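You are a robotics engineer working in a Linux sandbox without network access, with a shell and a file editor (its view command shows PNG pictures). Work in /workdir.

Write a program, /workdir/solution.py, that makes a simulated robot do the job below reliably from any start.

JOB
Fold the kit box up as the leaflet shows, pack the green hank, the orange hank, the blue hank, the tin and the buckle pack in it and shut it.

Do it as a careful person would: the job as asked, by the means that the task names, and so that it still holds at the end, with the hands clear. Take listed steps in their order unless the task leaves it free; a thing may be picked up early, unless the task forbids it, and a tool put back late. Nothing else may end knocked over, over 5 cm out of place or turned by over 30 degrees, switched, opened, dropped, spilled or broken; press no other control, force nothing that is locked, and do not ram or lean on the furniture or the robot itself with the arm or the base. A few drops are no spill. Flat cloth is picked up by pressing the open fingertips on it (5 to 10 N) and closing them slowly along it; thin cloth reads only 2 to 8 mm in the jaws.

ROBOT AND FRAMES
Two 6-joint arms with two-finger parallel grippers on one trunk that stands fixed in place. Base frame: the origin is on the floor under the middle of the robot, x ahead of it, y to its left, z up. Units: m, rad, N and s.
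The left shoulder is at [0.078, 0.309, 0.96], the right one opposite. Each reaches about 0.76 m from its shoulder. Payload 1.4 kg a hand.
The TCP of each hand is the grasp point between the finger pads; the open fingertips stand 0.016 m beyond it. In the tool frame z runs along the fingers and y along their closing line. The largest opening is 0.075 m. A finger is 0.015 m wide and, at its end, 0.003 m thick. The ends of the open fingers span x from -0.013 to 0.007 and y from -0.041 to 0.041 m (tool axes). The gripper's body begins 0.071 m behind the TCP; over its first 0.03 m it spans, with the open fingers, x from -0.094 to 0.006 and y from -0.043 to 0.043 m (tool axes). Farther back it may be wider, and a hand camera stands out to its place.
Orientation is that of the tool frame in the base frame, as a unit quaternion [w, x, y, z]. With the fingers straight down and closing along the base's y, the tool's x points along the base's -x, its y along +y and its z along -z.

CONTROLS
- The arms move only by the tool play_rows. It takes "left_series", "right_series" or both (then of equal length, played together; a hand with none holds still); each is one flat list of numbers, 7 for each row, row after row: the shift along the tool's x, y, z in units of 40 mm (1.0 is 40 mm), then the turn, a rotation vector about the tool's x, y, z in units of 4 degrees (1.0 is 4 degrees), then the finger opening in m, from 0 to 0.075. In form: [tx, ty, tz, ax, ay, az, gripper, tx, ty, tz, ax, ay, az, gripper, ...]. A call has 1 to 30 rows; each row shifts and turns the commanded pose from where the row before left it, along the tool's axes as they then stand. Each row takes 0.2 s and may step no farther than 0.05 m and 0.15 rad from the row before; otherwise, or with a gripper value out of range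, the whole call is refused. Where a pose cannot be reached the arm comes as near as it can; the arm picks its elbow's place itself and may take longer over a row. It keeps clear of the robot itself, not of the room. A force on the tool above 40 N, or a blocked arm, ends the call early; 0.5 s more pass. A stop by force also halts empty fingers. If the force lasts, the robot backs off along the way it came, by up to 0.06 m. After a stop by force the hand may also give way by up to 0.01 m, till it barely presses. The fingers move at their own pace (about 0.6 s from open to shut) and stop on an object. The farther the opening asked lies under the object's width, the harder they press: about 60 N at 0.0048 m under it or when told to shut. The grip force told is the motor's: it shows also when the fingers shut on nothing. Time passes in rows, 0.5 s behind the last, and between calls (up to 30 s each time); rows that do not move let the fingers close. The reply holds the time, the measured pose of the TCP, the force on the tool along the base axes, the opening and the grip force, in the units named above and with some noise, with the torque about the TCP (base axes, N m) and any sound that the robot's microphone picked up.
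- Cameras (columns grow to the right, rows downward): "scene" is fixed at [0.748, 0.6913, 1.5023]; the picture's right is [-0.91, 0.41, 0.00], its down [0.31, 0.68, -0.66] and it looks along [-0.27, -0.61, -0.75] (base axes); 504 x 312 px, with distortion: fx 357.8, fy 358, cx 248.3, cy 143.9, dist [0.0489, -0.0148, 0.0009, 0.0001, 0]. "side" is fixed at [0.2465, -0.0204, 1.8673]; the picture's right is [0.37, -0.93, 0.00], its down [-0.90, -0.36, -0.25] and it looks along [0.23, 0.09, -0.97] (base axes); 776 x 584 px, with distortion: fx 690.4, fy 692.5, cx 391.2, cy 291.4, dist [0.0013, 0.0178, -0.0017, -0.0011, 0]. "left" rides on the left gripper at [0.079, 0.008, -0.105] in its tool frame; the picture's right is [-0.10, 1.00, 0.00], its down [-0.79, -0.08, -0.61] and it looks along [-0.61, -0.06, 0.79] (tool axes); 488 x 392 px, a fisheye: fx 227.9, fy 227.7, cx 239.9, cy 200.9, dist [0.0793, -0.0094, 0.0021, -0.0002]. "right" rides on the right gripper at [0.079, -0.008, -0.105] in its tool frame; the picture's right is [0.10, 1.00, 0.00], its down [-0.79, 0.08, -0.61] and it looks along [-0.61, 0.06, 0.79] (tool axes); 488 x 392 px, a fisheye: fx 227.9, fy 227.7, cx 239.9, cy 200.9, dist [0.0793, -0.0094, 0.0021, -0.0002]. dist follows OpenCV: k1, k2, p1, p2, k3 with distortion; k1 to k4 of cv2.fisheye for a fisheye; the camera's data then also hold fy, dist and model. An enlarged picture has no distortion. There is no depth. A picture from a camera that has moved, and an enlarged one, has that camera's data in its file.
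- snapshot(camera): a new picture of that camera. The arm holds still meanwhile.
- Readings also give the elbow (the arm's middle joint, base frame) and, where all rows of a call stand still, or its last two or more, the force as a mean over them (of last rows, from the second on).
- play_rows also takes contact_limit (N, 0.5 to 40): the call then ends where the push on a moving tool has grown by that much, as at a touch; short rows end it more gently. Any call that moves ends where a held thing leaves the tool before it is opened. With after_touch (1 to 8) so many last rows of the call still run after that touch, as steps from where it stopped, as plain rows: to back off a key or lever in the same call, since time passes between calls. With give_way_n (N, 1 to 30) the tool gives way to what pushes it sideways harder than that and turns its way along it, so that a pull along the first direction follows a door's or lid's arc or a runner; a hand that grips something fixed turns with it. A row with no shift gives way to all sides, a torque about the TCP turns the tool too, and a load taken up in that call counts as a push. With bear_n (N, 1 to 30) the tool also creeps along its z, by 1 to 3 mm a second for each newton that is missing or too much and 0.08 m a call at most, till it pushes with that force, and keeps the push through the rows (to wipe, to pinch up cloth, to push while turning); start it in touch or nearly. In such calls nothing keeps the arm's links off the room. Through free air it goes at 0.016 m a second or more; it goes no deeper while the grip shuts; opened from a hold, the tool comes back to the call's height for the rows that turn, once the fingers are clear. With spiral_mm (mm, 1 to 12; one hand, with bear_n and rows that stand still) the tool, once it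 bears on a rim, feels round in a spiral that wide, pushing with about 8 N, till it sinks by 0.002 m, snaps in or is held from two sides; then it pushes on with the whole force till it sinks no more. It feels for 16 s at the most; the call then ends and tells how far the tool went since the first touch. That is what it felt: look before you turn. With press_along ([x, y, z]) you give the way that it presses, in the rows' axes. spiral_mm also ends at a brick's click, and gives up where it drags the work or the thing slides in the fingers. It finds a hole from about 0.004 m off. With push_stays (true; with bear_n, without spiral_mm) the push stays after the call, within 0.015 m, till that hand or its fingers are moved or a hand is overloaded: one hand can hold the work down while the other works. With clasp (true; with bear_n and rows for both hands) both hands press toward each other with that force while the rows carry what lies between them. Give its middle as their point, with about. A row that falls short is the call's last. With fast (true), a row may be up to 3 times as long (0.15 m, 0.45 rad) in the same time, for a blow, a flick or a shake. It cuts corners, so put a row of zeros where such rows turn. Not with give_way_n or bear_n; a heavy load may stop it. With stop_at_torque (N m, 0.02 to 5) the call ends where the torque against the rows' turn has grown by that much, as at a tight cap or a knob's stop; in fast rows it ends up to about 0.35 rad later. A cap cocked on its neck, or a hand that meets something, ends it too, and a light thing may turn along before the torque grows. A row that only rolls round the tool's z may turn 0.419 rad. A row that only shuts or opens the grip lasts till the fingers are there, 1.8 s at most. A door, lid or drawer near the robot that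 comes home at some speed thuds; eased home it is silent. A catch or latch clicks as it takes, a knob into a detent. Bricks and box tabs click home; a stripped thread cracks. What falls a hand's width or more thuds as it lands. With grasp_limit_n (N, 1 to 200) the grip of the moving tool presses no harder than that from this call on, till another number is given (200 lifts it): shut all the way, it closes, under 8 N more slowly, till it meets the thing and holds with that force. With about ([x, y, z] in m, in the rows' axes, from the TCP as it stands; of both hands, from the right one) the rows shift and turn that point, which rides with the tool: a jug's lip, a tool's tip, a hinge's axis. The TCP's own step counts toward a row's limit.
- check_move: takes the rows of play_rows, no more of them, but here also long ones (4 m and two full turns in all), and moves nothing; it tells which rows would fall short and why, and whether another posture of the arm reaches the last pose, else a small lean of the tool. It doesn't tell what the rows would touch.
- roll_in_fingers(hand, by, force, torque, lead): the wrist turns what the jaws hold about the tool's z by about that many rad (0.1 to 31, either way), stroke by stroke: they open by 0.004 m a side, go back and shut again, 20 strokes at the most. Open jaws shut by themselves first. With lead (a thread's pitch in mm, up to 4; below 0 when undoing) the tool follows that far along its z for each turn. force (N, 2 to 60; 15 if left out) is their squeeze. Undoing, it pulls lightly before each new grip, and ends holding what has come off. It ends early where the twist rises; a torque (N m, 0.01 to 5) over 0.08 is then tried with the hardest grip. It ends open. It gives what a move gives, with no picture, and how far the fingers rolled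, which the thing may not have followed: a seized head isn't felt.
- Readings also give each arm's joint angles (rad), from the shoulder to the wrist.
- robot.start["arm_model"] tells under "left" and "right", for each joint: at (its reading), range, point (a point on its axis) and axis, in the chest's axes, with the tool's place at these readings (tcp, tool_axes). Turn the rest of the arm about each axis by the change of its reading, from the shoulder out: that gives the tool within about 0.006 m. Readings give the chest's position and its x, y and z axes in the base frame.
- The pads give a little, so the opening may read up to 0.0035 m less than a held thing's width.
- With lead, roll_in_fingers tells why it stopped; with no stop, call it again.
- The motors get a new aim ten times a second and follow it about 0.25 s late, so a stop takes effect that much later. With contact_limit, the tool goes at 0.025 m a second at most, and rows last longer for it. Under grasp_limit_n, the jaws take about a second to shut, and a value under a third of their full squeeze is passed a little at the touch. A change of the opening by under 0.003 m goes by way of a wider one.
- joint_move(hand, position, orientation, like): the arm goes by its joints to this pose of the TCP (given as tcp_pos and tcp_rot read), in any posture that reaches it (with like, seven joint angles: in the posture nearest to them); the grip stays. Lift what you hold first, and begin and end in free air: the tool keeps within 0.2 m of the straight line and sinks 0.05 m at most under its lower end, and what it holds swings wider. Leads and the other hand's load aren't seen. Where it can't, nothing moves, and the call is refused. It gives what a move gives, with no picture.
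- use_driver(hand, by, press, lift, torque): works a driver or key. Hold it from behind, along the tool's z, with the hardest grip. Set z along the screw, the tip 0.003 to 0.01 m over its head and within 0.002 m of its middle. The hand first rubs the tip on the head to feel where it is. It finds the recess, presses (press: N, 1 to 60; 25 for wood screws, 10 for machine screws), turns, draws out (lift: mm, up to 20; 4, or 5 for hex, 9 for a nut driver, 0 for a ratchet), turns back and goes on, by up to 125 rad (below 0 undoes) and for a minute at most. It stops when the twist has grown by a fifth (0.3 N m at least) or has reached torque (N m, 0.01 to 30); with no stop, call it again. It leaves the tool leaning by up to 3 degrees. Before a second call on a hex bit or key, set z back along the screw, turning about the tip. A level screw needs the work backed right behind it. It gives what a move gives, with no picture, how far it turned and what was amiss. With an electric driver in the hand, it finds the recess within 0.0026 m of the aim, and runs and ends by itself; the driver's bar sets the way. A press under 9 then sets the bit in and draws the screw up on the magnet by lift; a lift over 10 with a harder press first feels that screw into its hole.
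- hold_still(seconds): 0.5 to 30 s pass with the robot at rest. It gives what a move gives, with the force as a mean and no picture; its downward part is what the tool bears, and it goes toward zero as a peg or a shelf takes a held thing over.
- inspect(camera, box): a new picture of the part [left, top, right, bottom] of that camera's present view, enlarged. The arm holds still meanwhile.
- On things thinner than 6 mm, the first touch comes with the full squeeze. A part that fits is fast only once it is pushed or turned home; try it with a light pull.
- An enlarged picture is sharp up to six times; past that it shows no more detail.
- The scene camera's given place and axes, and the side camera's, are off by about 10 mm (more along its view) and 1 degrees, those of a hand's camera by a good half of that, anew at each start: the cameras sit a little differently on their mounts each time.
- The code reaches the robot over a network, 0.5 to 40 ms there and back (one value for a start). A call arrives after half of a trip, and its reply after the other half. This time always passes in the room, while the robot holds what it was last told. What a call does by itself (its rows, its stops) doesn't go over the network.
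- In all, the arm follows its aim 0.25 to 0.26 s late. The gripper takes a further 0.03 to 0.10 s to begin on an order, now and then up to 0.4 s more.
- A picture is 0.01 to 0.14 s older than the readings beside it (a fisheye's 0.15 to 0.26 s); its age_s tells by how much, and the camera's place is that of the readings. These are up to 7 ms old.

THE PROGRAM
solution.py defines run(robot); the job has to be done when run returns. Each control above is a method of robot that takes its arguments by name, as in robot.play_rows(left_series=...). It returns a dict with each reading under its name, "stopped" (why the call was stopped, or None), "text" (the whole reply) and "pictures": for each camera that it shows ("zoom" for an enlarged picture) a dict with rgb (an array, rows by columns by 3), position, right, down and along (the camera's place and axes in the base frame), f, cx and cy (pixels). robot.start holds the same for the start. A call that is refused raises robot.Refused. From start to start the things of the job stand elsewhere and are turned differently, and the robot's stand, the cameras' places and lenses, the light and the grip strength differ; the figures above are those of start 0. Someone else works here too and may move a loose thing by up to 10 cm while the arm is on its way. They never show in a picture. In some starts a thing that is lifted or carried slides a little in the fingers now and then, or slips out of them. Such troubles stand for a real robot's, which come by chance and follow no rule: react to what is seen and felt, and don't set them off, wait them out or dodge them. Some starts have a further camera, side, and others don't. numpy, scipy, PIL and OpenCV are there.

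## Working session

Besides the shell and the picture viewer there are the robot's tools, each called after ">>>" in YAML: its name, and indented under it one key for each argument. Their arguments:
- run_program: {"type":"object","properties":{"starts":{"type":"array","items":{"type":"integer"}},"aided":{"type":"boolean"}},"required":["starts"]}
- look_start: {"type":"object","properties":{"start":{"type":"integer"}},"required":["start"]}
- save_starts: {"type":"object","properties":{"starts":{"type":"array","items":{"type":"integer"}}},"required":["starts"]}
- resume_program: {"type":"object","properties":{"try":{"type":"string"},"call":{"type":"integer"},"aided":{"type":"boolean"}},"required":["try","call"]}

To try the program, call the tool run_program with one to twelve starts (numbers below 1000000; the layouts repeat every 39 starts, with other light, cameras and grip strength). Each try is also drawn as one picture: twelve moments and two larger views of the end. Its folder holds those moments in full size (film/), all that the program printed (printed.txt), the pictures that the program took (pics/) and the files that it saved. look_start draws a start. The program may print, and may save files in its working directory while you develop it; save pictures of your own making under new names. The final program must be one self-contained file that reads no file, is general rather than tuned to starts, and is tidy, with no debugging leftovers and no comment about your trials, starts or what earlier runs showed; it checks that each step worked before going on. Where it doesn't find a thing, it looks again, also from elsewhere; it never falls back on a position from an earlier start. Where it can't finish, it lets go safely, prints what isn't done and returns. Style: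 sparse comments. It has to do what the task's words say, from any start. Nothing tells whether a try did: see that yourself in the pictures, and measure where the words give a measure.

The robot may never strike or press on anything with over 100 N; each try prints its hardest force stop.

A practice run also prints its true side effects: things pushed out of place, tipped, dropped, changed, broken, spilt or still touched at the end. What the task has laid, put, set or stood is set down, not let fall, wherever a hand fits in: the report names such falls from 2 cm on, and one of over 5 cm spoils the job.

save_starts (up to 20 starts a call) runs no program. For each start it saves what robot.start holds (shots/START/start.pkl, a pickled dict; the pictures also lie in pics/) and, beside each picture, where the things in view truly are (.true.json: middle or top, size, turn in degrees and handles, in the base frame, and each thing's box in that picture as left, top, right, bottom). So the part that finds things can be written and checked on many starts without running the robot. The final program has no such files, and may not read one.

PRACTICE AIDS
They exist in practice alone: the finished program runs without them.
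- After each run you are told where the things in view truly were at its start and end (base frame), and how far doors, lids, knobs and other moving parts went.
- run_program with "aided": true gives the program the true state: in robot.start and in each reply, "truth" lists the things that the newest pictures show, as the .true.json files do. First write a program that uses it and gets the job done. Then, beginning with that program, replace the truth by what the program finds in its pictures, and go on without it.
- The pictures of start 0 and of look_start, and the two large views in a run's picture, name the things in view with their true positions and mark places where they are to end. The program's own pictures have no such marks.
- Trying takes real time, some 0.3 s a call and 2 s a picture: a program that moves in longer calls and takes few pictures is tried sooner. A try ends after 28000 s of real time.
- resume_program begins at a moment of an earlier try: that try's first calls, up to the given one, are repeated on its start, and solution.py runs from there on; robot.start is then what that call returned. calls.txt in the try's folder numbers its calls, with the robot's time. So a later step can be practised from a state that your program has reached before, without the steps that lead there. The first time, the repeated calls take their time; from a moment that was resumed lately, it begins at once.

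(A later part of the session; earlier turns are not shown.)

```bash
cd /workdir; sed -n 420,806p src/f_fold.py
```

```text
            radius += 8 * max(0, np.cos(rad(ear))) * (flip * s * end > 0)
            point = E @ mm([s * 122, end * (78.3 + radius), -body]) + shift
            return fingertip(point, tool, width / 1000, E[:, 2] * force, -flip * tool[:, 1] * width / 2000)

        stand = np.clip(angles[panel.parent], 86, 95)
        sweep = [(50, stand + 4, 47, 62, 0.9, 2), (75, stand + 2, 47, 73, 0.7, 2.5), (100, 88, 46, 73, 0.45, 2),
                 (125, 86, 44, 59, 0.2, 1), (150, 86, 42, 36, 0), (178, 88, 42, 0, 0)]
        keys = [key(min(angles[name], 60) - 25, angles[panel.parent], 47, 44, 1), *(key(*row) for row in sweep)]
        keys += [key(140, 89, 38, 29, 0), key(105, 89, 36, 40, 0), key(78, 88, 36, 44, 0)]
        return [raised(keys[0], 0.055), *keys, raised(keys[-1], 0.055)]

    def at_ear(self, name, keys, fussy):
        sign = 1 if "front" in name else -1
        spots = [(0, y) for y in ((165, 110, 60) if sign > 0 else (-110, -60) if self.angle("front wall") < 15 else (-22, 10))]
        plans = [Plan(abs(sideways) / 20 + fussy * (sideways / 20) ** 2 + abs(outward - 8 * fussy) / 40, hand,
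                      partial(keys, name, flip, outward, sideways))
                 for hand in HANDS for flip in (1, -1) for outward in (0, 18, 35)
                 for sideways in (0, -10, 10, -20, 20, -28, 28)]
        plan, before = self.assisted(plans, self.blocks(name, PANELS[name].parent), spots, f"the {name}"), self.angle(name)
        self.measure(plan.hand, name, -90, 116)
        log(name, plan.hand, plan.keys.args[1:])
        if abs(self.angle(name) - before) > 20:
            raise Moved(f"the {name} stands otherwise")
        return plan.hand, plan.keys()

    def ear_left(self, hand, name, expected):
        side = PANELS[name].parent
        self.world.expect(name, expected, 10)
        self.world.unsettle(side, 4)
        self.measure(hand, name, -90, 116)
        self.trace("ear left", hand)

    def twist_ear(self, name):
        hand, keys = self.at_ear(name, self.twist_keys, 0)
        with self.touching(hand):
            self.move(hand, keys[1:5], 0.1, 0.7, rest=2, grasp_limit_n=15)
            self.trace("twist", hand)
            self.move(hand, keys[5:], 0.15, 0.7, rest=2)
        self.ear_left(hand, name, 34)

    def sweep_ear(self, name):
        (hand, keys), pinched = self.at_ear(name, self.sweep_keys, 1.5), False
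        with self.touching(hand):
            self.move(hand, keys[1:-4], 0.1, rest=22, grasp_limit_n=15)
            pinched = 0.004 < self.opening(hand) < 0.025
            self.trace("ear", hand)
            self.move(hand, keys[-4:], 0.12, rest=2)
        self.ear_left(hand, name, 97 if pinched else 50)

    def chain(self, x, front, top, inner, reach, depth=0):
        """A point on the inner wall (mm), with the front wall's three creases at these angles."""
        E, t = fold({"front wall": front, "wall top": top, "inner wall": inner}, *self.world.frame())["inner wall"]
        return E @ mm([x, -141.4 - reach, depth]) + t

    def across(self, point, slope, flip, lean, width, finger=0, force=(0, 0)):
        """A key for a hand that points toward the lid and down by slope; finger 1 is the one nearer to the lid."""
        R, a = self.world.frame()[0], rad(slope)
        closing = R @ [0, np.sin(a), np.cos(a)]
        tool = turn(closing, lean) @ axes(R @ [0, np.cos(a), -np.sin(a)], closing * flip)
        return fingertip(point, tool, width / 1000, R @ [0, *force], closing * finger * width / 2000)

    def lift_keys(self, x, flip, lean, slope):
        """The hand pinches the inner wall and draws the front wall up by it."""
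        def key(front, total, width, force=0):
            return self.across(self.chain(x, front, (total - front) / 4, (total - front) * 0.75, 30, 1.5),
                               total, flip, lean, width, 0, force * np.array([np.sin(rad(front)), np.cos(rad(front))]))

        first, last = key(0, slope, 56), key(42, 72, 50)
        keys = [key(front, slope + (95 - slope) * min(1, front / 50), 0, min(3, front / 10)) for front in range(0, 91, 15)]
        return [backed(first, 0.06), first, *keys, key(60, 85, 0), key(42, 72, 0), last, backed(last, 0.05)]

    def front_plans(self, keys, slopes, places):
        return [Plan(abs(lean) / 30 + j / 3 + i / 2, hand, partial(keys, x * flip, flip, lean, slope))
                for hand in HANDS for flip in (1, -1) for lean in (0, -15, 15, -28, 28) for j, x in enumerate(places)
                for i, slope in enumerate(slopes)]

    def lift_front(self):
        spots = [(x, y) for y in (15, 30) for x in (0, -45, 45)]
        plans = self.front_plans(self.lift_keys, (52, 60), (0, -25, 25))
        plan = self.assisted(plans, self.blocks(*FRONT), spots, "the front wall")
        hand, keys = plan.hand, plan.keys()
        log("lift", hand, plan.keys.args)
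        with self.touching(hand):
            self.move(hand, keys[1:3], 0.08, rest=4, grasp_limit_n=40)
            self.trace("pinched", None)
            self.move(hand, keys[3:9], 0.07, rest=5)
            self.trace("lift", None)
            self.move(hand, [*keys[9:-1], *keys[-2:]], 0.1, rest=2)
        for name, angle, spread in zip(FRONT, (42, 5, 22), (12, 3, 12)):
            self.world.expect(name, angle, spread)
        self.look(hand)
        self.trace("lifted", hand)

    def heel_key(self, x, flip, width, force=0, height=57):
        """The fingers straddle the front wall, and the hand's heel bears on its top."""
        B, R = self.world.frame()[0], self.across(np.zeros(3), 90, flip, 25 * flip, 0).R
        heel = R @ HEEL
        return fingertip(self.at(x + 1000 * heel @ B[:, 0], -78, height), R, width / 1000, -EZ * force, heel)

    def seat_keys(self, x, flip, *_):
        above = self.heel_key(x, flip, 34, height=62)
        return [raised(above, 0.05), above, self.heel_key(x, flip, 0, 28)]

    def roll_keys(self, x, flip, lean, slope, rebend=False, extra=0):
        """One finger rolls the inner wall over the ears while the other keeps the front wall upright.

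        With rebend, the front wall leads: that moves the bend from the first crease of its top to the second.
        """
        first, bent = self.angle("front wall"), self.bent()

        def key(front, bend, slope, span, force=(0, 0), gap=0):
            point = self.chain(x, front, bend / 5, bend * 0.8, 33, -2 - gap)
            return self.across(point, slope, flip, lean, span / np.sin(rad(slope)), 1, force)

        def behind(front, reach, width, force, gap=0):
            E, t = fold({"front wall": front}, *self.world.frame())["front wall"]
            return self.across(E @ mm([x, -81.5 - reach, -gap]) + t, slope, flip, lean, width, -1, (force, 0))

        if rebend:
            keys = [behind(first, 42, 64, 0, 14), behind(62, 42, 64, 2), behind(78, 38, 60, 5), behind(90, 34, 52, 8)]
        else:
            keys = [key(first, bent, slope, 36, gap=18), key(60, min(bent + 20, 85), slope, 44, (2, 0)),
                    key(82, np.clip(bent + 30, 68, 90), slope, 46, (3, -2)), key(87, 88, slope, 46, (3.5, -3.5))]
        keys += [key(90, 94, 60, 37, (5, -7)), key(90, 130, 68, 33, (6, -10 - extra)), key(90, 155, 78, 23, (6, -10))]
        pinch = self.across(self.at(x, -78, 24), 88, flip, lean, 0, 0, (0, -3))
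        return [backed(keys[0], 0.04), *keys, pinch, *self.seat_keys(x, flip)]

    def press_tabs(self, hand, x, flip):
        """Presses the pinched wall down till its tabs enter; as the fingers open, the whole push drives them home."""
        heel = partial(self.heel_key, x, flip)
        q = self.solve(hand, heel(0))
        force = min(28, MOST_GAP / norm(self.arms[hand].jacobian(q)[2][:3] @ self.bending(hand, q, heel(0, 1).push)))
        for grip in (13, 18, 10, 25):
            self.move(hand, [heel(0, 2, 60)], 0.06, 0.3, rest=3, grasp_limit_n=grip)
            self.move(hand, [heel(0, force)], rest=5)
            self.trace("press %.0f" % force, hand)
            self.move(hand, [heel(18, force)], rest=8)
            self.trace("open", hand)
            if self.clicked:
                break
        self.move(hand, [heel(18)])

    def roll_front(self, rebend):
        """Rolls the front wall in, or if it stands already, presses its tabs home."""
        standing = self.angle("front wall") > 80
        spots = [(x, y) for y in (25, 45, 65) for x in (0, -45, 45)]
        plans = self.front_plans(self.seat_keys if standing else partial(self.roll_keys, rebend=rebend), (55, 65), (-55, -42, -66))
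        plan = self.assisted(plans, self.blocks(*FRONT, *SIDES, *EARS), spots, "the front wall")
        hand, keys = plan.hand, plan.keys()
        log("roll", hand, plan.keys.args, round(plan.cost, 2))
        pinched = standing
        with self.touching(hand):
            if standing:
                self.move(hand, keys[1:2], 0.08)
            else:
                self.move(hand, keys[1:7], 0.06, rest=1, grasp_limit_n=200)
                self.trace("roll", hand)
            if not standing and self.opening(hand) < 0.045:
                for extra in (3, 6, 9):
                    if self.pose(hand)[0][2] > keys[6].p[2] + 0.005:
                        self.move(hand, [plan.keys(extra=extra)[6]], rest=2)
                        self.trace("harder", hand)
                self.move(hand, keys[7:9], 0.06, rest=5)
                self.trace("pinch", hand)
                pinched = 0.005 < self.opening(hand) < 0.012 and self.pose(hand)[0][2] < keys[8].p[2] + 0.015
            if pinched:
                self.press_tabs(hand, *plan.keys.args[:2])
            back = keys[1::-1] if standing else keys[-2:-4:-1] if self.clicked else keys[5::-1]
            self.move(hand, [raised(key, 0.004) for key in back], 0.1, rest=2)
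        shut = {name: (89, 1.5) for name in (*FRONT, *SIDES, *EARS[:2])}
        sprung = dict(zip(FRONT, ((48, 10), (30 if pinched else 8, 8), (65, 12))))
        self.go({hand: self.overlook(hand, -110, 140)})
        self.decide(hand, [shut] if self.clicked else [shut, sprung] if pinched else [sprung])
        self.trace("rolled", hand)

    def overlook(self, hand, y, height):
        """The key from which a hand's camera looks down on the box at this place along it (mm)."""
        tilts = [turn(EY, -pitch) for pitch in (0, 8, 16, 24)]
        keys = [Key(self.at(0, y, 0) + E @ mm([12, 0, height]), E @ DOWN, OPEN) for E in tilts]
        return next((key for key in keys if self.rate(hand, [key], self.furniture)[1] > 0.2), keys[-1])

    def decide(self, hand, outcomes):
        """Takes on the outcome, given as creases' angles and spreads, that a new picture bears out best."""
        world, view, results = self.world, self.view(hand), []
        start = world.x, world.P
        for outcome in outcomes:
            world.x, world.P = start[0].copy(), start[1].copy()
            for name, (angle, spread) in outcome.items():
                world.expect(name, angle, spread)
            results.append((world.fit(view) + np.dot(world.overlap(view), (-3, 2)), world.x, world.P))
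        log("decide", [round(r[0], 2) for r in results])
        _, world.x, world.P = max(results, key=lambda result: result[0])
        self.look(hand, view)

    def lid_point(self, x, back, lid, y, depth=0, panel="lid", **angles):
        E, t = fold({**self.world.angles(), "back wall": back, "lid": lid, **angles}, *self.world.frame())[panel]
        return E @ mm([x, y, depth]) + t

    def raise_keys(self, s, flip, lean):
        """The hand pinches a wing and draws the lid up by it, keeping it taut."""
        R, wing = self.world.frame()[0], "left wing" if s < 0 else "right wing"

        def key(back, width, pull=0.0):
            tool = R @ turn(EX, lean + back / 3) @ axes(-EZ, flip * EX)
            return fingertip(self.lid_point(s * 113, back, 0, 228, 1.5, wing), tool, width,
                             R @ turn(EX, back) @ [0, pull, pull / 2])

        first, last = key(self.world.angles()["back wall"], 0.045), key(35, 0.04)
        keys = [key(back, 0.0, pull) for back, pull in ((20, 4), (40, 4), (55, 4), (70, 3), (50, 0), (35, 0))]
        return [backed(first, 0.05), first, first._replace(width=0.0), *keys, last, backed(last, 0.05)]

    def raise_lid(self):
        plans = [Plan(abs(lean + 10) / 30, hand, partial(self.raise_keys, s, flip, lean))
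                 for hand in HANDS for s in (-1, 1) for flip in (1, -1) for lean in (5, -10, -25)]
        spots = [(0, -22), (-45, -22), (45, -22), (0, 10)]
        plan = self.assisted(plans, self.blocks(*LID), spots, "the lid")
        hand, keys = plan.hand, plan.keys()
        log("raise", hand, plan.keys.args)
        with self.touching(hand):
            self.move(hand, keys[1:3], rest=4, grasp_limit_n=40)
            self.move(hand, keys[3:7], 0.12, rest=10)
            self.trace("up", None)
            self.move(hand, keys[7:], 0.15, rest=2)
        self.world.expect("back wall", 25, 10)
        self.world.expect("lid", 0, 5)
        self.look(hand)
        return hand

    def astride(self, flip, lean, tilt):
        """A hand whose fingers close along the box, its wrist tilted away from the front."""
        return self.world.frame()[0] @ turn(EX, -tilt) @ turn(EY, lean) @ axes(-EZ, flip * EY)

    def corner_key(self, x, flip, lean, total, press=3.5, forward=0.0):
        """One finger presses on the lid; the other, behind the back wall, keeps the box from sliding."""
        B, R = self.world.frame()[0], self.astride(flip, lean, np.interp(total, (138, 147, 153, 180), (25, 33, 35, 10.5)))
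        point = self.lid_point(x, 90, total - 90, np.interp(total, (147, 152, 180), (189, 196, 199)))
        width = OPEN if total < 150 else 0.066
        half = R[:, 1] * flip * (width + 0.003) / 2
        key = fingertip(point, R, width, B @ turn(EX, total) @ EZ * press, -half)
        return key._replace(push=key.push + fingertip(point, R, width, -B[:, 1] * forward, half).push)

    def push_keys(self, x, flip, lean, tilt):
        """The shut fingers push the lid over from behind; a lid that is bent already, close to its crease."""
        angles, B, R = self.world.angles(), self.world.frame()[0], self.astride(flip, lean, tilt)
        start = angles["back wall"] + angles["lid"]
        reach, shift, end, push = (155, 50, 96 + angles["lid"], 4) if angles["lid"] > 20 else (240, 80, 110, 2.5)

        def key(total, bend=25, gap=0.0, force=push):
            back = min(total - angles["lid"], 90)
            edge, tip = (self.lid_point(x, back, total - back, y, 0, "flap", flap=angles["flap"] + bend) for y in (288, 333))
            beside = abreast(edge + R[:, 2] * min(0.04, edge[2] - TABLE - 0.015), R, [edge, tip], B[:, 1])
            share = np.clip((total - shift) / 30, 0, 1)
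            point = beside * (1 - share) + self.lid_point(x, back, total - back, reach) * share + B[:, 1] * gap
            return fingertip(point, R, 0.0, B @ turn(EX, max(total, 60)) @ EZ * force)

        first = key(start, 0, 0.018, 0)
        keys = [backed(first, 0.09), first, *map(key, np.linspace(start, end, 8))]
        for total, y in ((max(124, end), 208), (max(135, end), 189)):
            keys.append(fingertip(self.lid_point(x, 90, total - 90, y), R, 0.0, B @ turn(EX, total) @ EZ * 3))
        return keys + [self.corner_key(x, flip, lean, *row) for row in ((135, 3), (153, 3.5, 6), (180, 10))]

    def tuck_keys(self, x, R, total=154, flap=58, force=5.5):
        """The shut fingers hold the tray by its front wall; then they fold the flap in and draw it down."""
        B = self.world.frame()[0]

        def on_flap(angle, push=0.0, gap=0):
            point = self.lid_point(x, 90, total - 90, 323, -2 - gap, "flap", flap=angle)
            return fingertip(point, R, 0.0, unit(self.at(x, 81.5, 54.5) - point) * push)

        def at(y, z, push=(0, 0)):
            return fingertip(self.at(x, y, z), R, 0.0, B @ [0, *push])

        keys = [at(-80, 57, (4, -18)), at(-81, 62), at(-140, 105)]
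        keys += [on_flap(flap, 0, 15), on_flap(flap), on_flap(80, 3), on_flap(102, force)]
        return keys + [at(-68, 57, (force - 1, -1)), at(-75, 63), at(-95, 70), keys[2]]

    def lid_plans(self):
        """One hand's way to hold the tray and tuck the flap, and the other's to push the lid over."""
        B, blocks, found = self.world.frame()[0], self.blocks(*LID), []
        tucks = [Plan(abs(lean - 33) / 30 + abs(x) / 100 + abs(way) / 80 + abs(np.sin(rad(yaw))), hand,
                      partial(self.tuck_keys, x, B @ upright(yaw, lean, turn(EZ, way) @ -EY)))
                 for hand in HANDS for x in (0, -30, 30) for lean in (25, 33, 42) for way in (0, -30, 30)
                 for yaw in (0, -30, 30, 150, 180, 210)]
        for tuck, Q in itertools.islice(self.ranked(tucks, blocks), 12):
            hand, x = other(tuck.hand), tuck.keys.args[0]
            pushes = [Plan(abs(tilt - 25) / 30 + abs(lean) / 30 + abs(shift) / 50, hand,
                           partial(self.push_keys, x + shift, flip, lean, tilt))
                      for shift in (0, -25, 25) for flip in (1, -1) for lean in (0, -12, 12, -24, 24) for tilt in (25, 12, 0)]
            for push, _ in itertools.islice(self.ranked(pushes, blocks, Q[:, [0] * 13 + [6, 7]]), 1):
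                found.append((tuck, push))
            if len(found) == 2:
                break
        if not found:
            raise OutOfReach("no way to reach the lid with both hands")
        return min(found, key=lambda plans: sum(plan.cost for plan in plans))

    def hold_ridge(self, plan):
        """Presses on the top of the front wall; where the fingers slip off it, they try a little farther over."""
        hand, (B, t), shift = plan.hand, self.world.frame(), 0.0
        for _ in range(4):
            pressed = plan.keys()[0]
            pressed = pressed._replace(p=pressed.p + B[:, 1] * shift)
            self.move(hand, [raised(pressed, 0.008)], 0.15, rest=1)
            self.settle(hand)
            self.move(hand, [*landing(pressed)[2:], pressed], rest=2)
            self.trace("hold", None)
            _, y, z = B.T @ (self.tip(hand) - t)
            if z > 0.0485:
                return
            shift -= np.sign(y + 0.079) * 0.0035
            self.let_go(hand)
        raise Trouble("the fingers find no hold on the front wall")

    def fingers(self, hand):
        """Both fingertips in the box's frame, the one nearer to its front first."""
        (B, t), closing = self.world.frame(), self.pose(hand)[1][:, 1]
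        tips = (self.tip(hand) + np.outer((-0.5, 0.5), closing) * (self.opening(hand) + 0.003) - t) @ B
        return tips[tips[:, 1].argsort()]

    def lid_angle(self, hand):
        """The lid's slope, as told by the finger that rests on it."""
        _, y, z = self.fingers(hand)[0]
        return deg(np.arctan2(z - 0.0545, y - 0.0815)) % 360

    def tuck_flap(self, tuck, push, force):
        """Folds the flap behind the front wall and presses the lid down; tells whether it went all the way."""
        front, rear, corner = tuck.hand, push.hand, partial(self.corner_key, *push.keys.args[:3])

        def both(keys, speed, before, after):
            ours = self.line(front, keys, speed)
            theirs = self.steps(rear, [corner(*row) for row in np.linspace(before, after, len(ours) + 1)[1:]])
            self.play({front: ours + ours[-1:] * 2, rear: theirs})

        def depth():
            return self.fingers(rear)[1, 1] - self.fingers(front)[:, 1].mean()

        self.move(rear, [corner(153)], 0.04, rest=2)
        self.trace("lower %.0f %s" % (self.lid_angle(rear), self.fingers(rear).round(3)[:, 1:].ravel()), None)
        self.world.expect("back wall", 89, 3)
        self.world.expect("lid", self.lid_angle(rear) - 89, 4)
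        self.world.unsettle("flap", 6)
        self.look(front)
        keys = partial(tuck.keys, np.clip(self.lid_angle(rear), 148, 160), np.clip(self.angle("flap"), 35, 70))
        self.move(front, keys()[3:5], 0.08)
        both(keys(force)[5:7], 0.03, (153, 3.5, 0), (154, 3.5, force))
        while depth() > 0.152 and force < 12:
            self.trace("short %.0f %.1f" % (self.lid_angle(rear), depth() * 1e3), None)
            force += 2
            both(keys(force)[6:7], 0.03, (154, 3.5, force), (154, 3.5, force))
        self.trace("in %.0f %.1f" % (self.lid_angle(rear), depth() * 1e3), None)
        both(keys(force)[7:8], 0.02, (154, 3.5, force), (167, 4.5, force))
        self.trace("down %.0f %.1f" % (self.lid_angle(rear), depth() * 1e3), None)
        if depth() > 0.155 or self.lid_angle(rear) < 163:
            both([keys(3)[6], keys()[3]], 0.04, (167, 3, force), (153, 3, -2))
            return False
        both(keys()[8:9], 0.01, (167, 4.5, force), (175, 8, 0))
        self.trace("tucked %.0f" % self.lid_angle(rear), None)
        self.move(front, keys()[9:])
        self.move(rear, [corner(181, 12)], 0.03, rest=4)
        self.trace("pressed %.1f" % self.lid_angle(rear), None)
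        return self.lid_angle(rear) > 180

    def shut_lid(self):
        tuck, push = self.lid_plans()
        front, rear = self.adopt(tuck).hand, self.adopt(push).hand
        log("lid", front, round(tuck.cost, 2), tuck.keys.args[0], round(push.cost, 2), push.keys.args[0])
        self.go({front: raised(tuck.keys()[0], 0.06), rear: push.keys()[0]})
        self.check(rear)
        self.check(front)
        self.vet(front, tuck.keys())
        self.vet(rear, push.keys())
        with self.touching(rear):
            self.hold_ridge(tuck)
            self.move(rear, push.keys()[1:-3], 0.1)
            self.trace("pushed", None)
            self.move(rear, push.keys()[-3:-2], 0.03, rest=1)
            self.trace("opened %s" % self.fingers(rear).round(3)[:, 1:].ravel(), None)
            self.move(front, tuck.keys()[1:3], 0.15)
            self.move(rear, [self.corner_key(*push.keys.args[:3], 147), self.corner_key(*push.keys.args[:3], 149)], 0.06)
            any(self.tuck_flap(tuck, push, force) for force in (5.5, 7.5, 9.5))
            self.wait(3)
            self.let_go(rear)
        self.go({rear: self.parked(rear), front: tuck.keys()[2]})
        shut = {**{name: (89, 2) for name in LID}, "lid": (88, 6)}
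        ajar = [{"back wall": (back, 12), "lid": (lid, 15), "flap": (60, 8)} for back, lid in ((50, 45), (80, 65))]
        self.decide(front, [shut, *ajar])
        self.trace("done", None)
```

```bash
cd /workdir; cat src/g_job.py
```

```text
# Views of the table for the left hand, mirrored for the right: place, turn inward, pitch and roll.
SURVEY = [((0.33, 0.32, 0.98), 0, 0, 0), ((0.41, 0.28, 1.0), 10, 38, 0), ((0.38, 0.2, 0.98), 40, 8, 0)]
SECOND_SURVEY = [((0.27, 0.3, 0.93), -20, 0, 0), ((0.44, 0.3, 0.96), -15, 22, 0), ((0.36, 0.16, 1.0), 10, 20, 0)]
CLOSE_VIEWS = [((0.46, 0.17, 0.86), 0, 28, 17), ((0.42, 0.16, 0.84), 75, 6, -17)]
# Where the things go in the box (mm), their length along its y.
SLOTS = {"tin": [(56, -30)], "buckle pack": [(55, 32)]}
LEAST_HELD = 0.012
TIN_LAST = sorted(THINGS, key=lambda name: name == "tin")
HANK_SLOTS = [(-64, 4), (-26, 4), (12, 4)]


def lump(name, place, floor=0.0):
    return turn(EZ, place.yaw), np.r_[place.xy, TABLE + floor + THINGS[name][2] / 2], THINGS[name] / 2


class Job(Folder):
    def __init__(self, robot):
        super().__init__(robot)
        self.leaflet, self.home, self.barred, self.tight = [], None, [], False
        self.things, self.packed, self.stocked = {}, {}, False

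    def tour(self, stations, shift=np.zeros(3)):
        """Pictures from both hands at these stations."""
        views = []
        for place, yaw, pitch, roll in stations:
            goals = {h: Key(np.array(place) * [1, s, 1] + shift,
                            turn(EZ, -s * yaw) @ expm(rad([s * roll, -pitch, 0])) @ DOWN, OPEN)
                     for h, s in zip(HANDS, (1, -1))}
            with suppress(Trouble):
                self.go(goals)
            views += [self.view(h) for h in HANDS]
        return views

    def cameras(self, views):
        return [self.world.camera(view)[0] for view in views]

    def locate_box(self, views, yaws):
        """Finds the box anywhere on the table; tells whether the pictures bear it out."""
        world, results = self.world, []
        places = find_card(self.cameras(views), world.angles(), yaws)
        turned = [place for place in places if abs(wrap(rad(place.yaw - places[0].yaw))) > 2]
        start = world.x, world.P
        for place in places[:1] + turned[:1]:
            world.x, world.P = start[0].copy(), start[1].copy()
            world.put([*place.xy, rad(place.yaw)], 0.02, 4)
            results.append((np.mean([world.fit(view) for view in views]), world.x, world.P))
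        matched, *state = max(results, key=lambda result: result[0])
        world.x, world.P = state if matched > 0.55 else start
        self.seen(views[-1], matched)
        return matched > 0.55

    def survey(self):
        views = []
        for stations in (SURVEY, SECOND_SURVEY):
            new = self.tour(stations)
            for view in new:
                self.world.see_fingertips(view)
            views += new
            if self.locate_box(views, range(0, 360, 4)):
                break
        else:
            raise Trouble("the box was not found")
        cameras = self.cameras(views)
        self.table = find_table(cameras, self.world.places())
        foot = find_leaflet(cameras, self.table, self.world.places())
        self.leaflet = [board(foot)] if foot.score > 0.25 else []
        (_, right), (_, left) = self.table
        self.furniture = self.leaflet + [(np.eye(3), np.array([0.5, y, 0]), np.array([1, 0.5, height])) for y, height in
                                         ((right - 0.5, 2), (left + 0.51, TABLE + 0.15), (left + 0.58, TABLE + 0.3))]
        if not all([self.spot(name, cameras) for name in TIN_LAST]):
            cameras += self.cameras(self.tour(SECOND_SURVEY))
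            for name in TIN_LAST:
                self.spot(name, cameras)
        self.home = self.best_place()
        log("table", self.table.ravel(), "leaflet", foot.xy, foot.yaw, "home", self.home, [(n[:4], round(float(p.score), 2), *p.xy.round(3).tolist()) for n, p in self.things.items()])

    def floor(self, xy):
        """The height of the card, if any, that a thing at this place lies on."""
        places = {name: place for name, place in self.world.places().items() if name in ("base", "back wall", "lid")}
        return max(0, 1 - cast(places, np.r_[xy, TABLE + 1], np.r_[xy, TABLE][None])[1][0])

    def spot(self, name, cameras, near=None, floors=(0,)):
        """Looks for a thing near a place or all over the table, and notes where it lies."""
        bounds = self.table + [(0, 0.02), (0, -0.02)] if near is None else near[:2] + np.array([[-0.15], [0.15]])
        others = [block for other_name, block in self.loose.items() if other_name != name]
        places = [(find_thing(cameras, name, bounds, self.leaflet, others, floor), floor) for floor in floors]
        place = max((place._replace(score=place.score - 10 * max(0, abs(self.floor(place.xy) - floor) - 0.01))
                     for place, floor in places), key=lambda place: place.score)
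        log("spot", name, round(float(place.score), 2), place.xy, place.yaw)
        expected = near is not None and norm(place.xy - near[:2]) < 0.015
        if place.score < (0.7 if name == "tin" else 0.45) - 0.12 * expected:
            return False
        if name in self.things:
            place = place._replace(yaw=place.yaw + 180 * round((self.things[name].yaw - place.yaw) / 180))
        self.things[name], self.loose[name] = place, lump(name, place, self.floor(place.xy))
        return True

    def best_place(self):
        """Where the box is best worked on: in reach of both arms, on the table and clear of the rest."""
        now = self.world.place()
        straight = np.pi * round(now[2] / np.pi)
        outline = np.vstack([RINGS[name] @ R.T + t for name, (R, t) in fold(self.world.angles()).items()])
        inset, margin = (0.08, 0.012) if self.tight else (0.112, 0.03)

        def gap(blocks, places):
            return gaps(blocks, np.array([outline @ expm(EZ * yaw).T + (x, y, TABLE) for x, y, yaw in places]), 0)

        def awkward(place):
            miss = (place - [0.41, -0.04 * np.cos(straight), straight]) / [0.03, 0.05, rad(10)]
            tried = sum((abs(place - barred) < (0.014, 0.05, rad(8))).all() for barred in self.barred)
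            inward = max(0, self.table[0, 0] + inset - place[0]) / 0.002
            return miss @ miss + inward + max(0, place[0] - 0.415) / 0.008 + 5 * tried

        best = np.inf, now
        grid = itertools.product(np.arange(0.33, 0.465, 0.005), np.arange(-0.12, 0.125, 0.02), rad(np.arange(-12, 13, 3)))
        for place in sorted(np.array(list(grid)) + [0, 0, straight], key=awkward):
            if awkward(place) > best[0]:
                break
            cost = awkward(place) + max(0, margin - gap(self.leaflet, [place])[0]) / 0.001
            if cost < best[0]:
                near = gap(self.loose.values(), np.linspace(now, place, 6)[1:])
                cost += max(0, 0.005 - near.min()) / 0.006 + max(0, 0.035 - near[-1]) / 0.025
                best = min(best, (cost, place), key=lambda entry: entry[0])
        return best[1]

    def handles(self):
        """The ways to pinch a standing wall, each with its cost."""
        def side(name, y, flip, lean):
            (R, t), s = self.world.places()[name], np.sign(PANELS[name].pivot[0])
            tool = self.world.frame()[0] @ turn(EX, lean) @ axes(-EZ, flip * EX)
            return fingertip(R @ mm([s * 133, y, 1.5]) + t, tool, 0.04)

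        def inner(x, flip, lean, slope):
            return self.lift_keys(x, flip, lean, slope)[1]._replace(width=np.interp(slope, (52, 64), (0.066, OPEN)))

        found = [(abs(y) / 100 + abs(lean) / 40, partial(side, name, y, flip, lean))
                 for name in SIDES if self.angle(name) > 65
                 for y in (0, -35, 35) for flip in (1, -1) for lean in (0, -20, 20)]
        if self.angle("front wall") < 15 and self.bent() > 22:
            found += [(0.5 + abs(x) / 100 + abs(lean) / 40 + slope / 100, partial(inner, x, flip, lean, slope))
                      for x in (0, -45, 45) for flip in (1, -1) for lean in (0, -15, 15, -28, 28) for slope in (52, 64)]
        return found

    def slide_keys(self, handle, goal):
        (R, t), grip, keys = self.world.frame(), handle(), []
        for place in np.linspace(self.world.place(), goal, 4):
            B, b = self.world.frame(place)
            keys.append(Key(B @ R.T @ (grip.p - t) + b, B @ R.T @ grip.R, 0.0))
        last = keys[-1]._replace(width=grip.width)
        return [backed(grip, 0.055), grip, *keys, last, backed(last, 0.055)]

    def slide(self):
        """Pinches a standing wall and slides the box by it to its working place."""
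        now = self.world.place()
        plans = [Plan(cost + 4 * (1 - share), hand, partial(self.slide_keys, handle, now + share * (self.home - now)))
                 for cost, handle in self.handles() for hand in HANDS for share in (1, 0.5)]
        plan = self.choose(plans, self.obstacles(), "a wall to move the box by")
        hand = plan.hand
        log("slide", hand, plan.cost, plan.keys.args[0].args, plan.keys.args[1])
        self.go({hand: plan.keys()[0], other(hand): self.parked(other(hand))})
        self.check(hand)
        keys, t = plan.keys(), self.world.frame()[1]
        with self.touching(hand):
            self.move(hand, keys[1:3], 0.08, rest=4, grasp_limit_n=40)
            if self.opening(hand) > 0.001:
                p, A = self.pose(hand)
                self.move(hand, keys[3:6], 0.08, 0.3, rest=1)
                self.settle(hand, 0.004)
                self.trace("slid", hand)
                q, B = self.pose(hand)
                spin = logm(B @ A.T)[2]
                self.world.put([*(q + expm(EZ * spin) @ (t - p))[:2], self.world.place()[2] + spin], 0.008, 3)
                self.move(hand, [keys[6], *keys[6:]], 0.1, rest=2)
            else:
                self.shunned += self.chosen
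                self.move(hand, [keys[1], keys[1], keys[0]], 0.1, rest=2)
        for name in (*FRONT[1:], *SIDES):
            self.world.unsettle(name, 4 if self.angle(name) > 3 else 0)
        self.look(hand)
        self.trace("placed", hand)

    def off_place(self):
        """How far the box is from its working place; 1 is near enough."""
        return (abs(self.world.place() - self.home) / (0.009, 0.025, rad(4))).max()

    def centre(self, slack):
        if self.off_place() > slack * (1 + 2 * (self.angle("lid") > 20)) and self.handles():
            self.lift_hands()
            for _ in range(3):
                self.slide()
                if self.off_place() <= 1:
                    break

    def lift_hands(self):
        for hand in HANDS:
            if self.push[hand].any():
                self.let_go(hand)

    def leave(self):
        self.free_hands()
        with suppress(Trouble):
            self.go({hand: self.parked(hand) for hand in HANDS})

    def recover(self):
        """Frees both hands and finds the box anew."""
        self.free_hands()
        self.laden.clear()
        for name, angle in self.world.angles().items():
            self.world.unsettle(name, 8 if angle > 5 else 2)
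        yaws = deg(self.world.place()[2]) + np.arange(-60, 61, 4)
        if not any(self.locate_box(self.tour(stations), yaws) for stations in (SURVEY[::2], SECOND_SURVEY)):
            raise Lost("the box was not found again")

    def achieve(self, what, done, act, tries, slack=2.5):
        """Repeats a step until the box shows that it is done."""
        self.shunned, self.barred = [], []
        for _ in range(tries):
            if done():
                return
            before, self.chosen = np.array(list(self.world.angles().values())), []
            try:
                self.centre(slack)
                act()
            except Moved:
                continue
            except Barred as why:
                log("TROUBLE", what, why)
                self.shunned += self.chosen * 2
            except OutOfReach as why:
                log("TROUBLE", what, why)
                if self.off_place() <= 1:
                    self.tight = not self.tight
                    self.barred.append(self.world.place())
                self.home, slack = self.best_place(), 1
            except Trouble as why:
                log("TROUBLE", what, why)
                self.recover()
            if (list(self.world.angles().values()) - before).max() < 8:
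                self.shunned += self.chosen
        if not done():
            raise Trouble(f"could not {what}")

    def calibrate(self):
        x, y, yaw = self.world.place()
        for view in self.tour(CLOSE_VIEWS, np.array([min(0, x - 0.41), y + 0.07 * np.cos(yaw), 0])):
            self.world.see_fingertips(view)
            self.world.fit(view)

    def raise_wall(self, name, enough, goal):
        """Lifts a flat wall until it can be pushed, and folds it so far over that it springs back to its place."""
        folds = []

        def act():
            if self.angle(name) < 20:
                return self.lift_edge(name)
            last = folds[-1] + np.clip((enough + 3 - self.angle(name)) / 0.6, 3, 14) if folds else goal
            felt = self.overfold(name, min(last, goal + 4 if name in SIDES else 176), 25, name in SIDES)
            folds.append(max(felt, goal - 4) if name in SIDES else last)

        self.achieve(f"raise the {name}", lambda: self.angle(name) > enough - 2 * max(0, len(folds) - 1), act, 12, 1.7)
        self.trace("KEEP " + name, None)

    def fold_ear(self, name):
        self.achieve(f"fold the {name} in", lambda: self.angle(name) > 86,
                     lambda: (self.twist_ear if self.angle(name) < 18 else self.sweep_ear)(name), 8)
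        self.trace("KEEP " + name, None)

    def bend_inner_wall(self):
        strokes = []

        def act():
            if len(strokes) > 3:
                self.centre(2.5)
            strokes.append("inner wall" if self.bent() > 6 else "wall top")
            self.lift_edge(strokes[-1])

        self.calibrate()
        self.achieve("bend the inner wall", lambda: self.bent() > 33 - len(strokes), act, 12, np.inf)
        self.trace("KEEP bent", None)

    def raise_sides(self):
        for name in SIDES[::-1 if np.cos(self.home[2]) > 0 else 1]:
            self.raise_wall(name, 85, 151)

    def fold_ears(self):
        for name in EARS:
            self.fold_ear(name)
        self.world.fix(EARS[2:], 96)

    def close_front(self):
        nudged, rebend = set(), itertools.cycle((False, True))

        def act():
            # An ear of a side that leans out stands in the way of the inner wall.
            leaning = [name for name in SIDES if self.angle(name) < 85 and name not in nudged]
            if leaning:
                self.overfold(leaning[0], 100, 3)
                nudged.add(leaning[0])
            elif self.angle("front wall") < 24:
                self.lift_front()
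                self.trace("KEEP lifted", None)
            else:
                self.roll_front(next(rebend) and self.bent() > 70)
                nudged.clear()

        self.clicked = False
        self.achieve("close the front wall", lambda: self.clicked and self.angle("front wall") > 80, act, 12)
        self.world.fix((*FRONT, *SIDES, *EARS[:2]), 89.5)
        self.trace("KEEP tray", None)

    def fold_lid(self):
        def risen():
            return self.angle("back wall") + self.angle("lid") > 13

        def act():
            # An ear that has come out again jams the back wall.
            ear = min(EARS[2:], key=self.angle)
            if self.angle(ear) < 82:
                return self.sweep_ear(ear)
            hand = self.raise_lid()
            if not risen():
                self.go({hand: self.overlook(hand, 80, 140)})
                for ear in EARS[2:]:
                    self.world.fixed.discard(ear)
                    self.measure(hand, ear, 30, 116)

        for name in WINGS:
            self.raise_wall(name, 89, 168)
        self.raise_wall("flap", 47, 94)
        self.achieve("raise the lid", risen, act, 7, 1.7)
        self.world.fix(EARS[2:], 96)
        self.trace("KEEP raised", None)

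    def grip_key(self, name, point, yaw, flip, pitch, shift, skew=0, roll=0):
        """The open fingers down to the floor on both sides of a thing that lies at this point."""
        R = turn(EZ, yaw + skew) @ turn(EX, roll) @ turn(EY, pitch) @ axes(-EZ, flip * EY)
        width = min(OPEN, THINGS[name][1] + 0.026 + abs(skew) / 3000)
        return fingertip(point + turn(EZ, yaw) @ [shift, 0, 0.002 + width / 2 * abs(np.sin(rad(roll)))], R, width)

    def pick_keys(self, name, spin, *style):
        place = self.things[name]
        grip = self.grip_key(name, np.r_[place.xy, TABLE + self.floor(place.xy)], place.yaw + spin, *style)
        return [raised(grip, 0.12), grip, backed(grip, 0.06), raised(grip, 0.06)]

    def put_keys(self, name, slot, spin, *style):
        grip = self.grip_key(name, self.at(*slot, 2), deg(self.world.place()[2]) + spin, *style)
        grip = grip._replace(width=THINGS[name][1] + 0.011)
        return [raised(grip, 0.09), grip]

    def pick_plans(self, name):
        tin, hank = name == "tin", "hank" in name
        for style in itertools.product(range(0, 180, 30) if tin else (0,), (1, -1), (0, -15, 15, -28, 28, -40, 40),
                                       (0, -0.018, 0.018) if hank else (0,), (0,) if tin else (0, -15, 15, -30, 30),
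                                       (0, -12, 12, -24, 24)):
            pitch, shift, skew, roll = style[2:]
            cost = abs(pitch) / 30 + abs(shift) / 0.02 + (skew / 20) ** 2 + (roll / 13) ** 2
            yield from (Plan(cost, hand, partial(self.pick_keys, name, *style)) for hand in HANDS)

    def best_put(self, name, hand, flip, pitch, shift):
        """The best way to set down a thing that is held so; the hand may stand a little straighter than it did."""
        hank, taken = "hank" in name, [slot for other_name, slot in self.packed.items() if other_name != name]
        puts = [Plan(i / 10 + abs(np.cos(rad(spin))) / 2 + abs(turned) / 12 + eased / (8 if hank else 16), hand,
                     partial(self.put_keys, name, slot, spin + turned, flip, pitch - np.sign(pitch) * eased, shift))
                for i, slot in enumerate(SLOTS.get(name, HANK_SLOTS)) if slot not in taken
                for spin in range(90, 450, 180 if hank else 90)
                for turned in ((0, -8, 8) if hank else (0, -20, 20)) for eased in (0, 12, 24)[:3 - hank] if eased <= abs(pitch)]
        return next(self.ranked(puts, self.blocks("base", *SIDES, *EARS)), (None,))[0]

    def pack_plans(self, name):
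        """The best way to pick a thing up that lets the same hand set it down in a free slot."""
        places, best, best_put = self.world.places(), (np.inf, None, None), cache(partial(self.best_put, name))
        others = [block for other_name, block in self.loose.items() if other_name != name]
        walls = others + slabs({n: place for n, place in places.items() if n not in ("base", "back wall", "lid")})
        for pick, _ in self.ranked(self.pick_plans(name), [TABLE_TOP, *others, *slabs(places)]):
            if pick.cost > best[0]:
                break
            grip, put = pick.keys()[1], best_put(pick.hand, *pick.keys.args[2:5])
            fingers = hand_spheres(grip.width)[-FINGERS:]
            crowding = max(0, 0.006 - gaps(walls, (grip.p + fingers[:, :3] @ grip.R.T)[None], fingers[:, 3])[0])
            if put:
                best = min(best, (pick.cost + put.cost + crowding / 0.004, pick, put), key=lambda entry: entry[0])
        if best[1] is None:
            raise OutOfReach(f"no way to reach the {name}")
        return self.adopt(best[1]), best[2]

    def search(self, name):
        views = []
        for stations in (SURVEY, SECOND_SURVEY):
            views += self.tour(stations)
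            self.look(views[-1]["hand"], views[-1])
            if self.spot(name, self.cameras(views), None, (0, 0.025, 0.05)):
                return
        self.forget(name)
        raise Trouble(f"the {name} was not found")

    def forget(self, name):
        self.things.pop(name, None)
        self.loose.pop(name, None)

    def in_tray(self, name):
        """Whether a thing lies within the tray's walls."""
        (R, t), (B, middle, half) = self.world.frame(), self.loose[name]
        reach = half[:2] if name == "tin" else abs((R.T @ B)[:2, :2]) @ half[:2]
        log("in tray", name, (R.T @ (middle - t) * 1000).round(), reach * 1000)
        return (abs((R.T @ (middle - t))[:2] - mm([0, 2])) + reach < mm([106, 82])).all()

    def set_down(self, hand, key):
        held = key._replace(width=0.0)
        self.move(hand, [raised(held, 0.04)], 0.1, rest=1)
        self.settle(hand, 0.003)
        self.move(hand, landing(held, 3), 0.08, rest=2)
        self.trace("down", hand)
        self.move(hand, [key, key, key, raised(key, 0.03), raised(key, 0.11)], 0.1, rest=2)
        self.laden.discard(hand)

    def pick_up(self, name, pick):
        """Looks at a thing from above, grips and lifts it; gives the key of the grip."""
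        hand, before = pick.hand, self.things[name]
        goals = {hand: pick.keys()[0], other(hand): self.parked(other(hand))}
        self.go(goals)
        if not self.spot(name, self.cameras([self.view(hand)]), before.xy, {0, round(self.floor(before.xy), 2)}):
            self.search(name)
            self.go(goals)
        if norm(self.things[name].xy - before.xy) > 0.02 or abs(self.things[name].yaw - before.yaw) > 20:
            raise Moved(f"the {name} has moved")
        _, grip, above, lifted = pick.keys()
        self.move(hand, [above, backed(grip, 0.028)], rest=1)
        self.settle(hand, 0.003)
        self.move(hand, landing(grip, 1.5), 0.08, rest=1)
        self.move(hand, [grip._replace(width=0.0)], rest=6, grasp_limit_n=22)
        for _ in range(5):
            if self.reply[hand + "_grip_force"] < 13:
                self.wait(0.5)
        self.trace("grip", hand)
        if not LEAST_HELD < self.opening(hand) < THINGS[name][1] + 0.01:
            self.move(hand, [grip, grip, grip, above], rest=2)
            raise Moved(f"the {name} was missed")
        self.forget(name)
        self.laden.add(hand)
        self.move(hand, [lifted._replace(width=0.0)], 0.1)
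        self.still_held(hand, name)
        return grip

    def still_held(self, hand, name):
        if self.opening(hand) < LEAST_HELD:
            self.laden.discard(hand)
            raise Moved(f"the {name} has slipped out")

    def fetch(self, name):
        """Takes a thing to a free slot, or back to where it lay if that fails."""
        if name not in self.things:
            self.search(name)
        pick, put = self.pack_plans(name)
        hand = pick.hand
        log("pack", name, hand, round(pick.cost, 2), pick.keys.args[1:], round(put.cost, 2), put.keys.args[1:])
        grip = self.pick_up(name, pick)
        try:
            self.go({hand: put.keys()[0]._replace(width=0.0)}, 1)
            self.check(hand)
        except Trouble:
            if self.opening(hand) > LEAST_HELD:
                self.go({hand: raised(grip, 0.06)._replace(width=0.0)}, 1)
                self.set_down(hand, grip)
            raise
        self.trace("carried", hand)
        self.still_held(hand, name)
        self.set_down(hand, put.keys()[1])
        self.world.loosen(0.004, 1.5)
        self.packed[name] = put.keys.args[1]
        self.trace("KEEP " + name, None)

    def take_stock(self):
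        """Looks into the tray; a thing that does not show there is sought on the table before it counts as covered."""
        views, missing = [], set(THINGS)
        for hand in sorted(HANDS, key=lambda hand: norm(self.pose(hand)[0] - self.at(0, 0, 0))):
            self.go({hand: self.overlook(hand, 0, 160), other(hand): self.parked(other(hand))})
            views.append(self.look(hand))
            missing -= {name for name in TIN_LAST if self.spot(name, self.cameras(views), self.at(0, 0, 0), (CARD,))
                        and self.in_tray(name)}
            if not missing:
                break
        for name in missing:
            with suppress(Trouble):
                self.search(name)
        for name in THINGS:
            if name in missing and name in self.loose and not self.in_tray(name):
                del self.packed[name]
            else:
                self.forget(name)
        self.stocked = len(self.packed) == len(THINGS)

    def pack(self):
        tries = dict.fromkeys(THINGS, -1)

        def act():
            missing = [name for name in THINGS if name not in self.packed]
            if not missing:
                return self.take_stock()
            name = min(missing, key=lambda name: (tries[name] + 1) // 2)
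            tries[name] += 1
            self.fetch(name)

        self.lift_hands()
        self.achieve("pack the things", lambda: self.stocked, act, 24, 3)
        self.trace("KEEP packed", None)

    def shut(self):
        self.achieve("shut the lid", lambda: self.angle("back wall") + self.angle("lid") > 171, self.shut_lid, 5, 1.7)


def run(robot):
    job = Job(robot)
    steps = [("find the box", job.survey), ("bend the inner wall", job.bend_inner_wall),
             ("raise the sides", job.raise_sides), ("fold the ears in", job.fold_ears),
             ("close the front wall", job.close_front), ("fold the wings and the flap", job.fold_lid),
             ("pack the things", job.pack), ("shut the lid", job.shut)]
    for i, (_, step) in enumerate(steps):
        try:
            step()
        except Trouble as why:
            print(f"Not done: {', '.join(what for what, _ in steps[i:])} ({why}).")
            break
    else:
        print("The box is folded, packed and shut.")
    job.leave()
```

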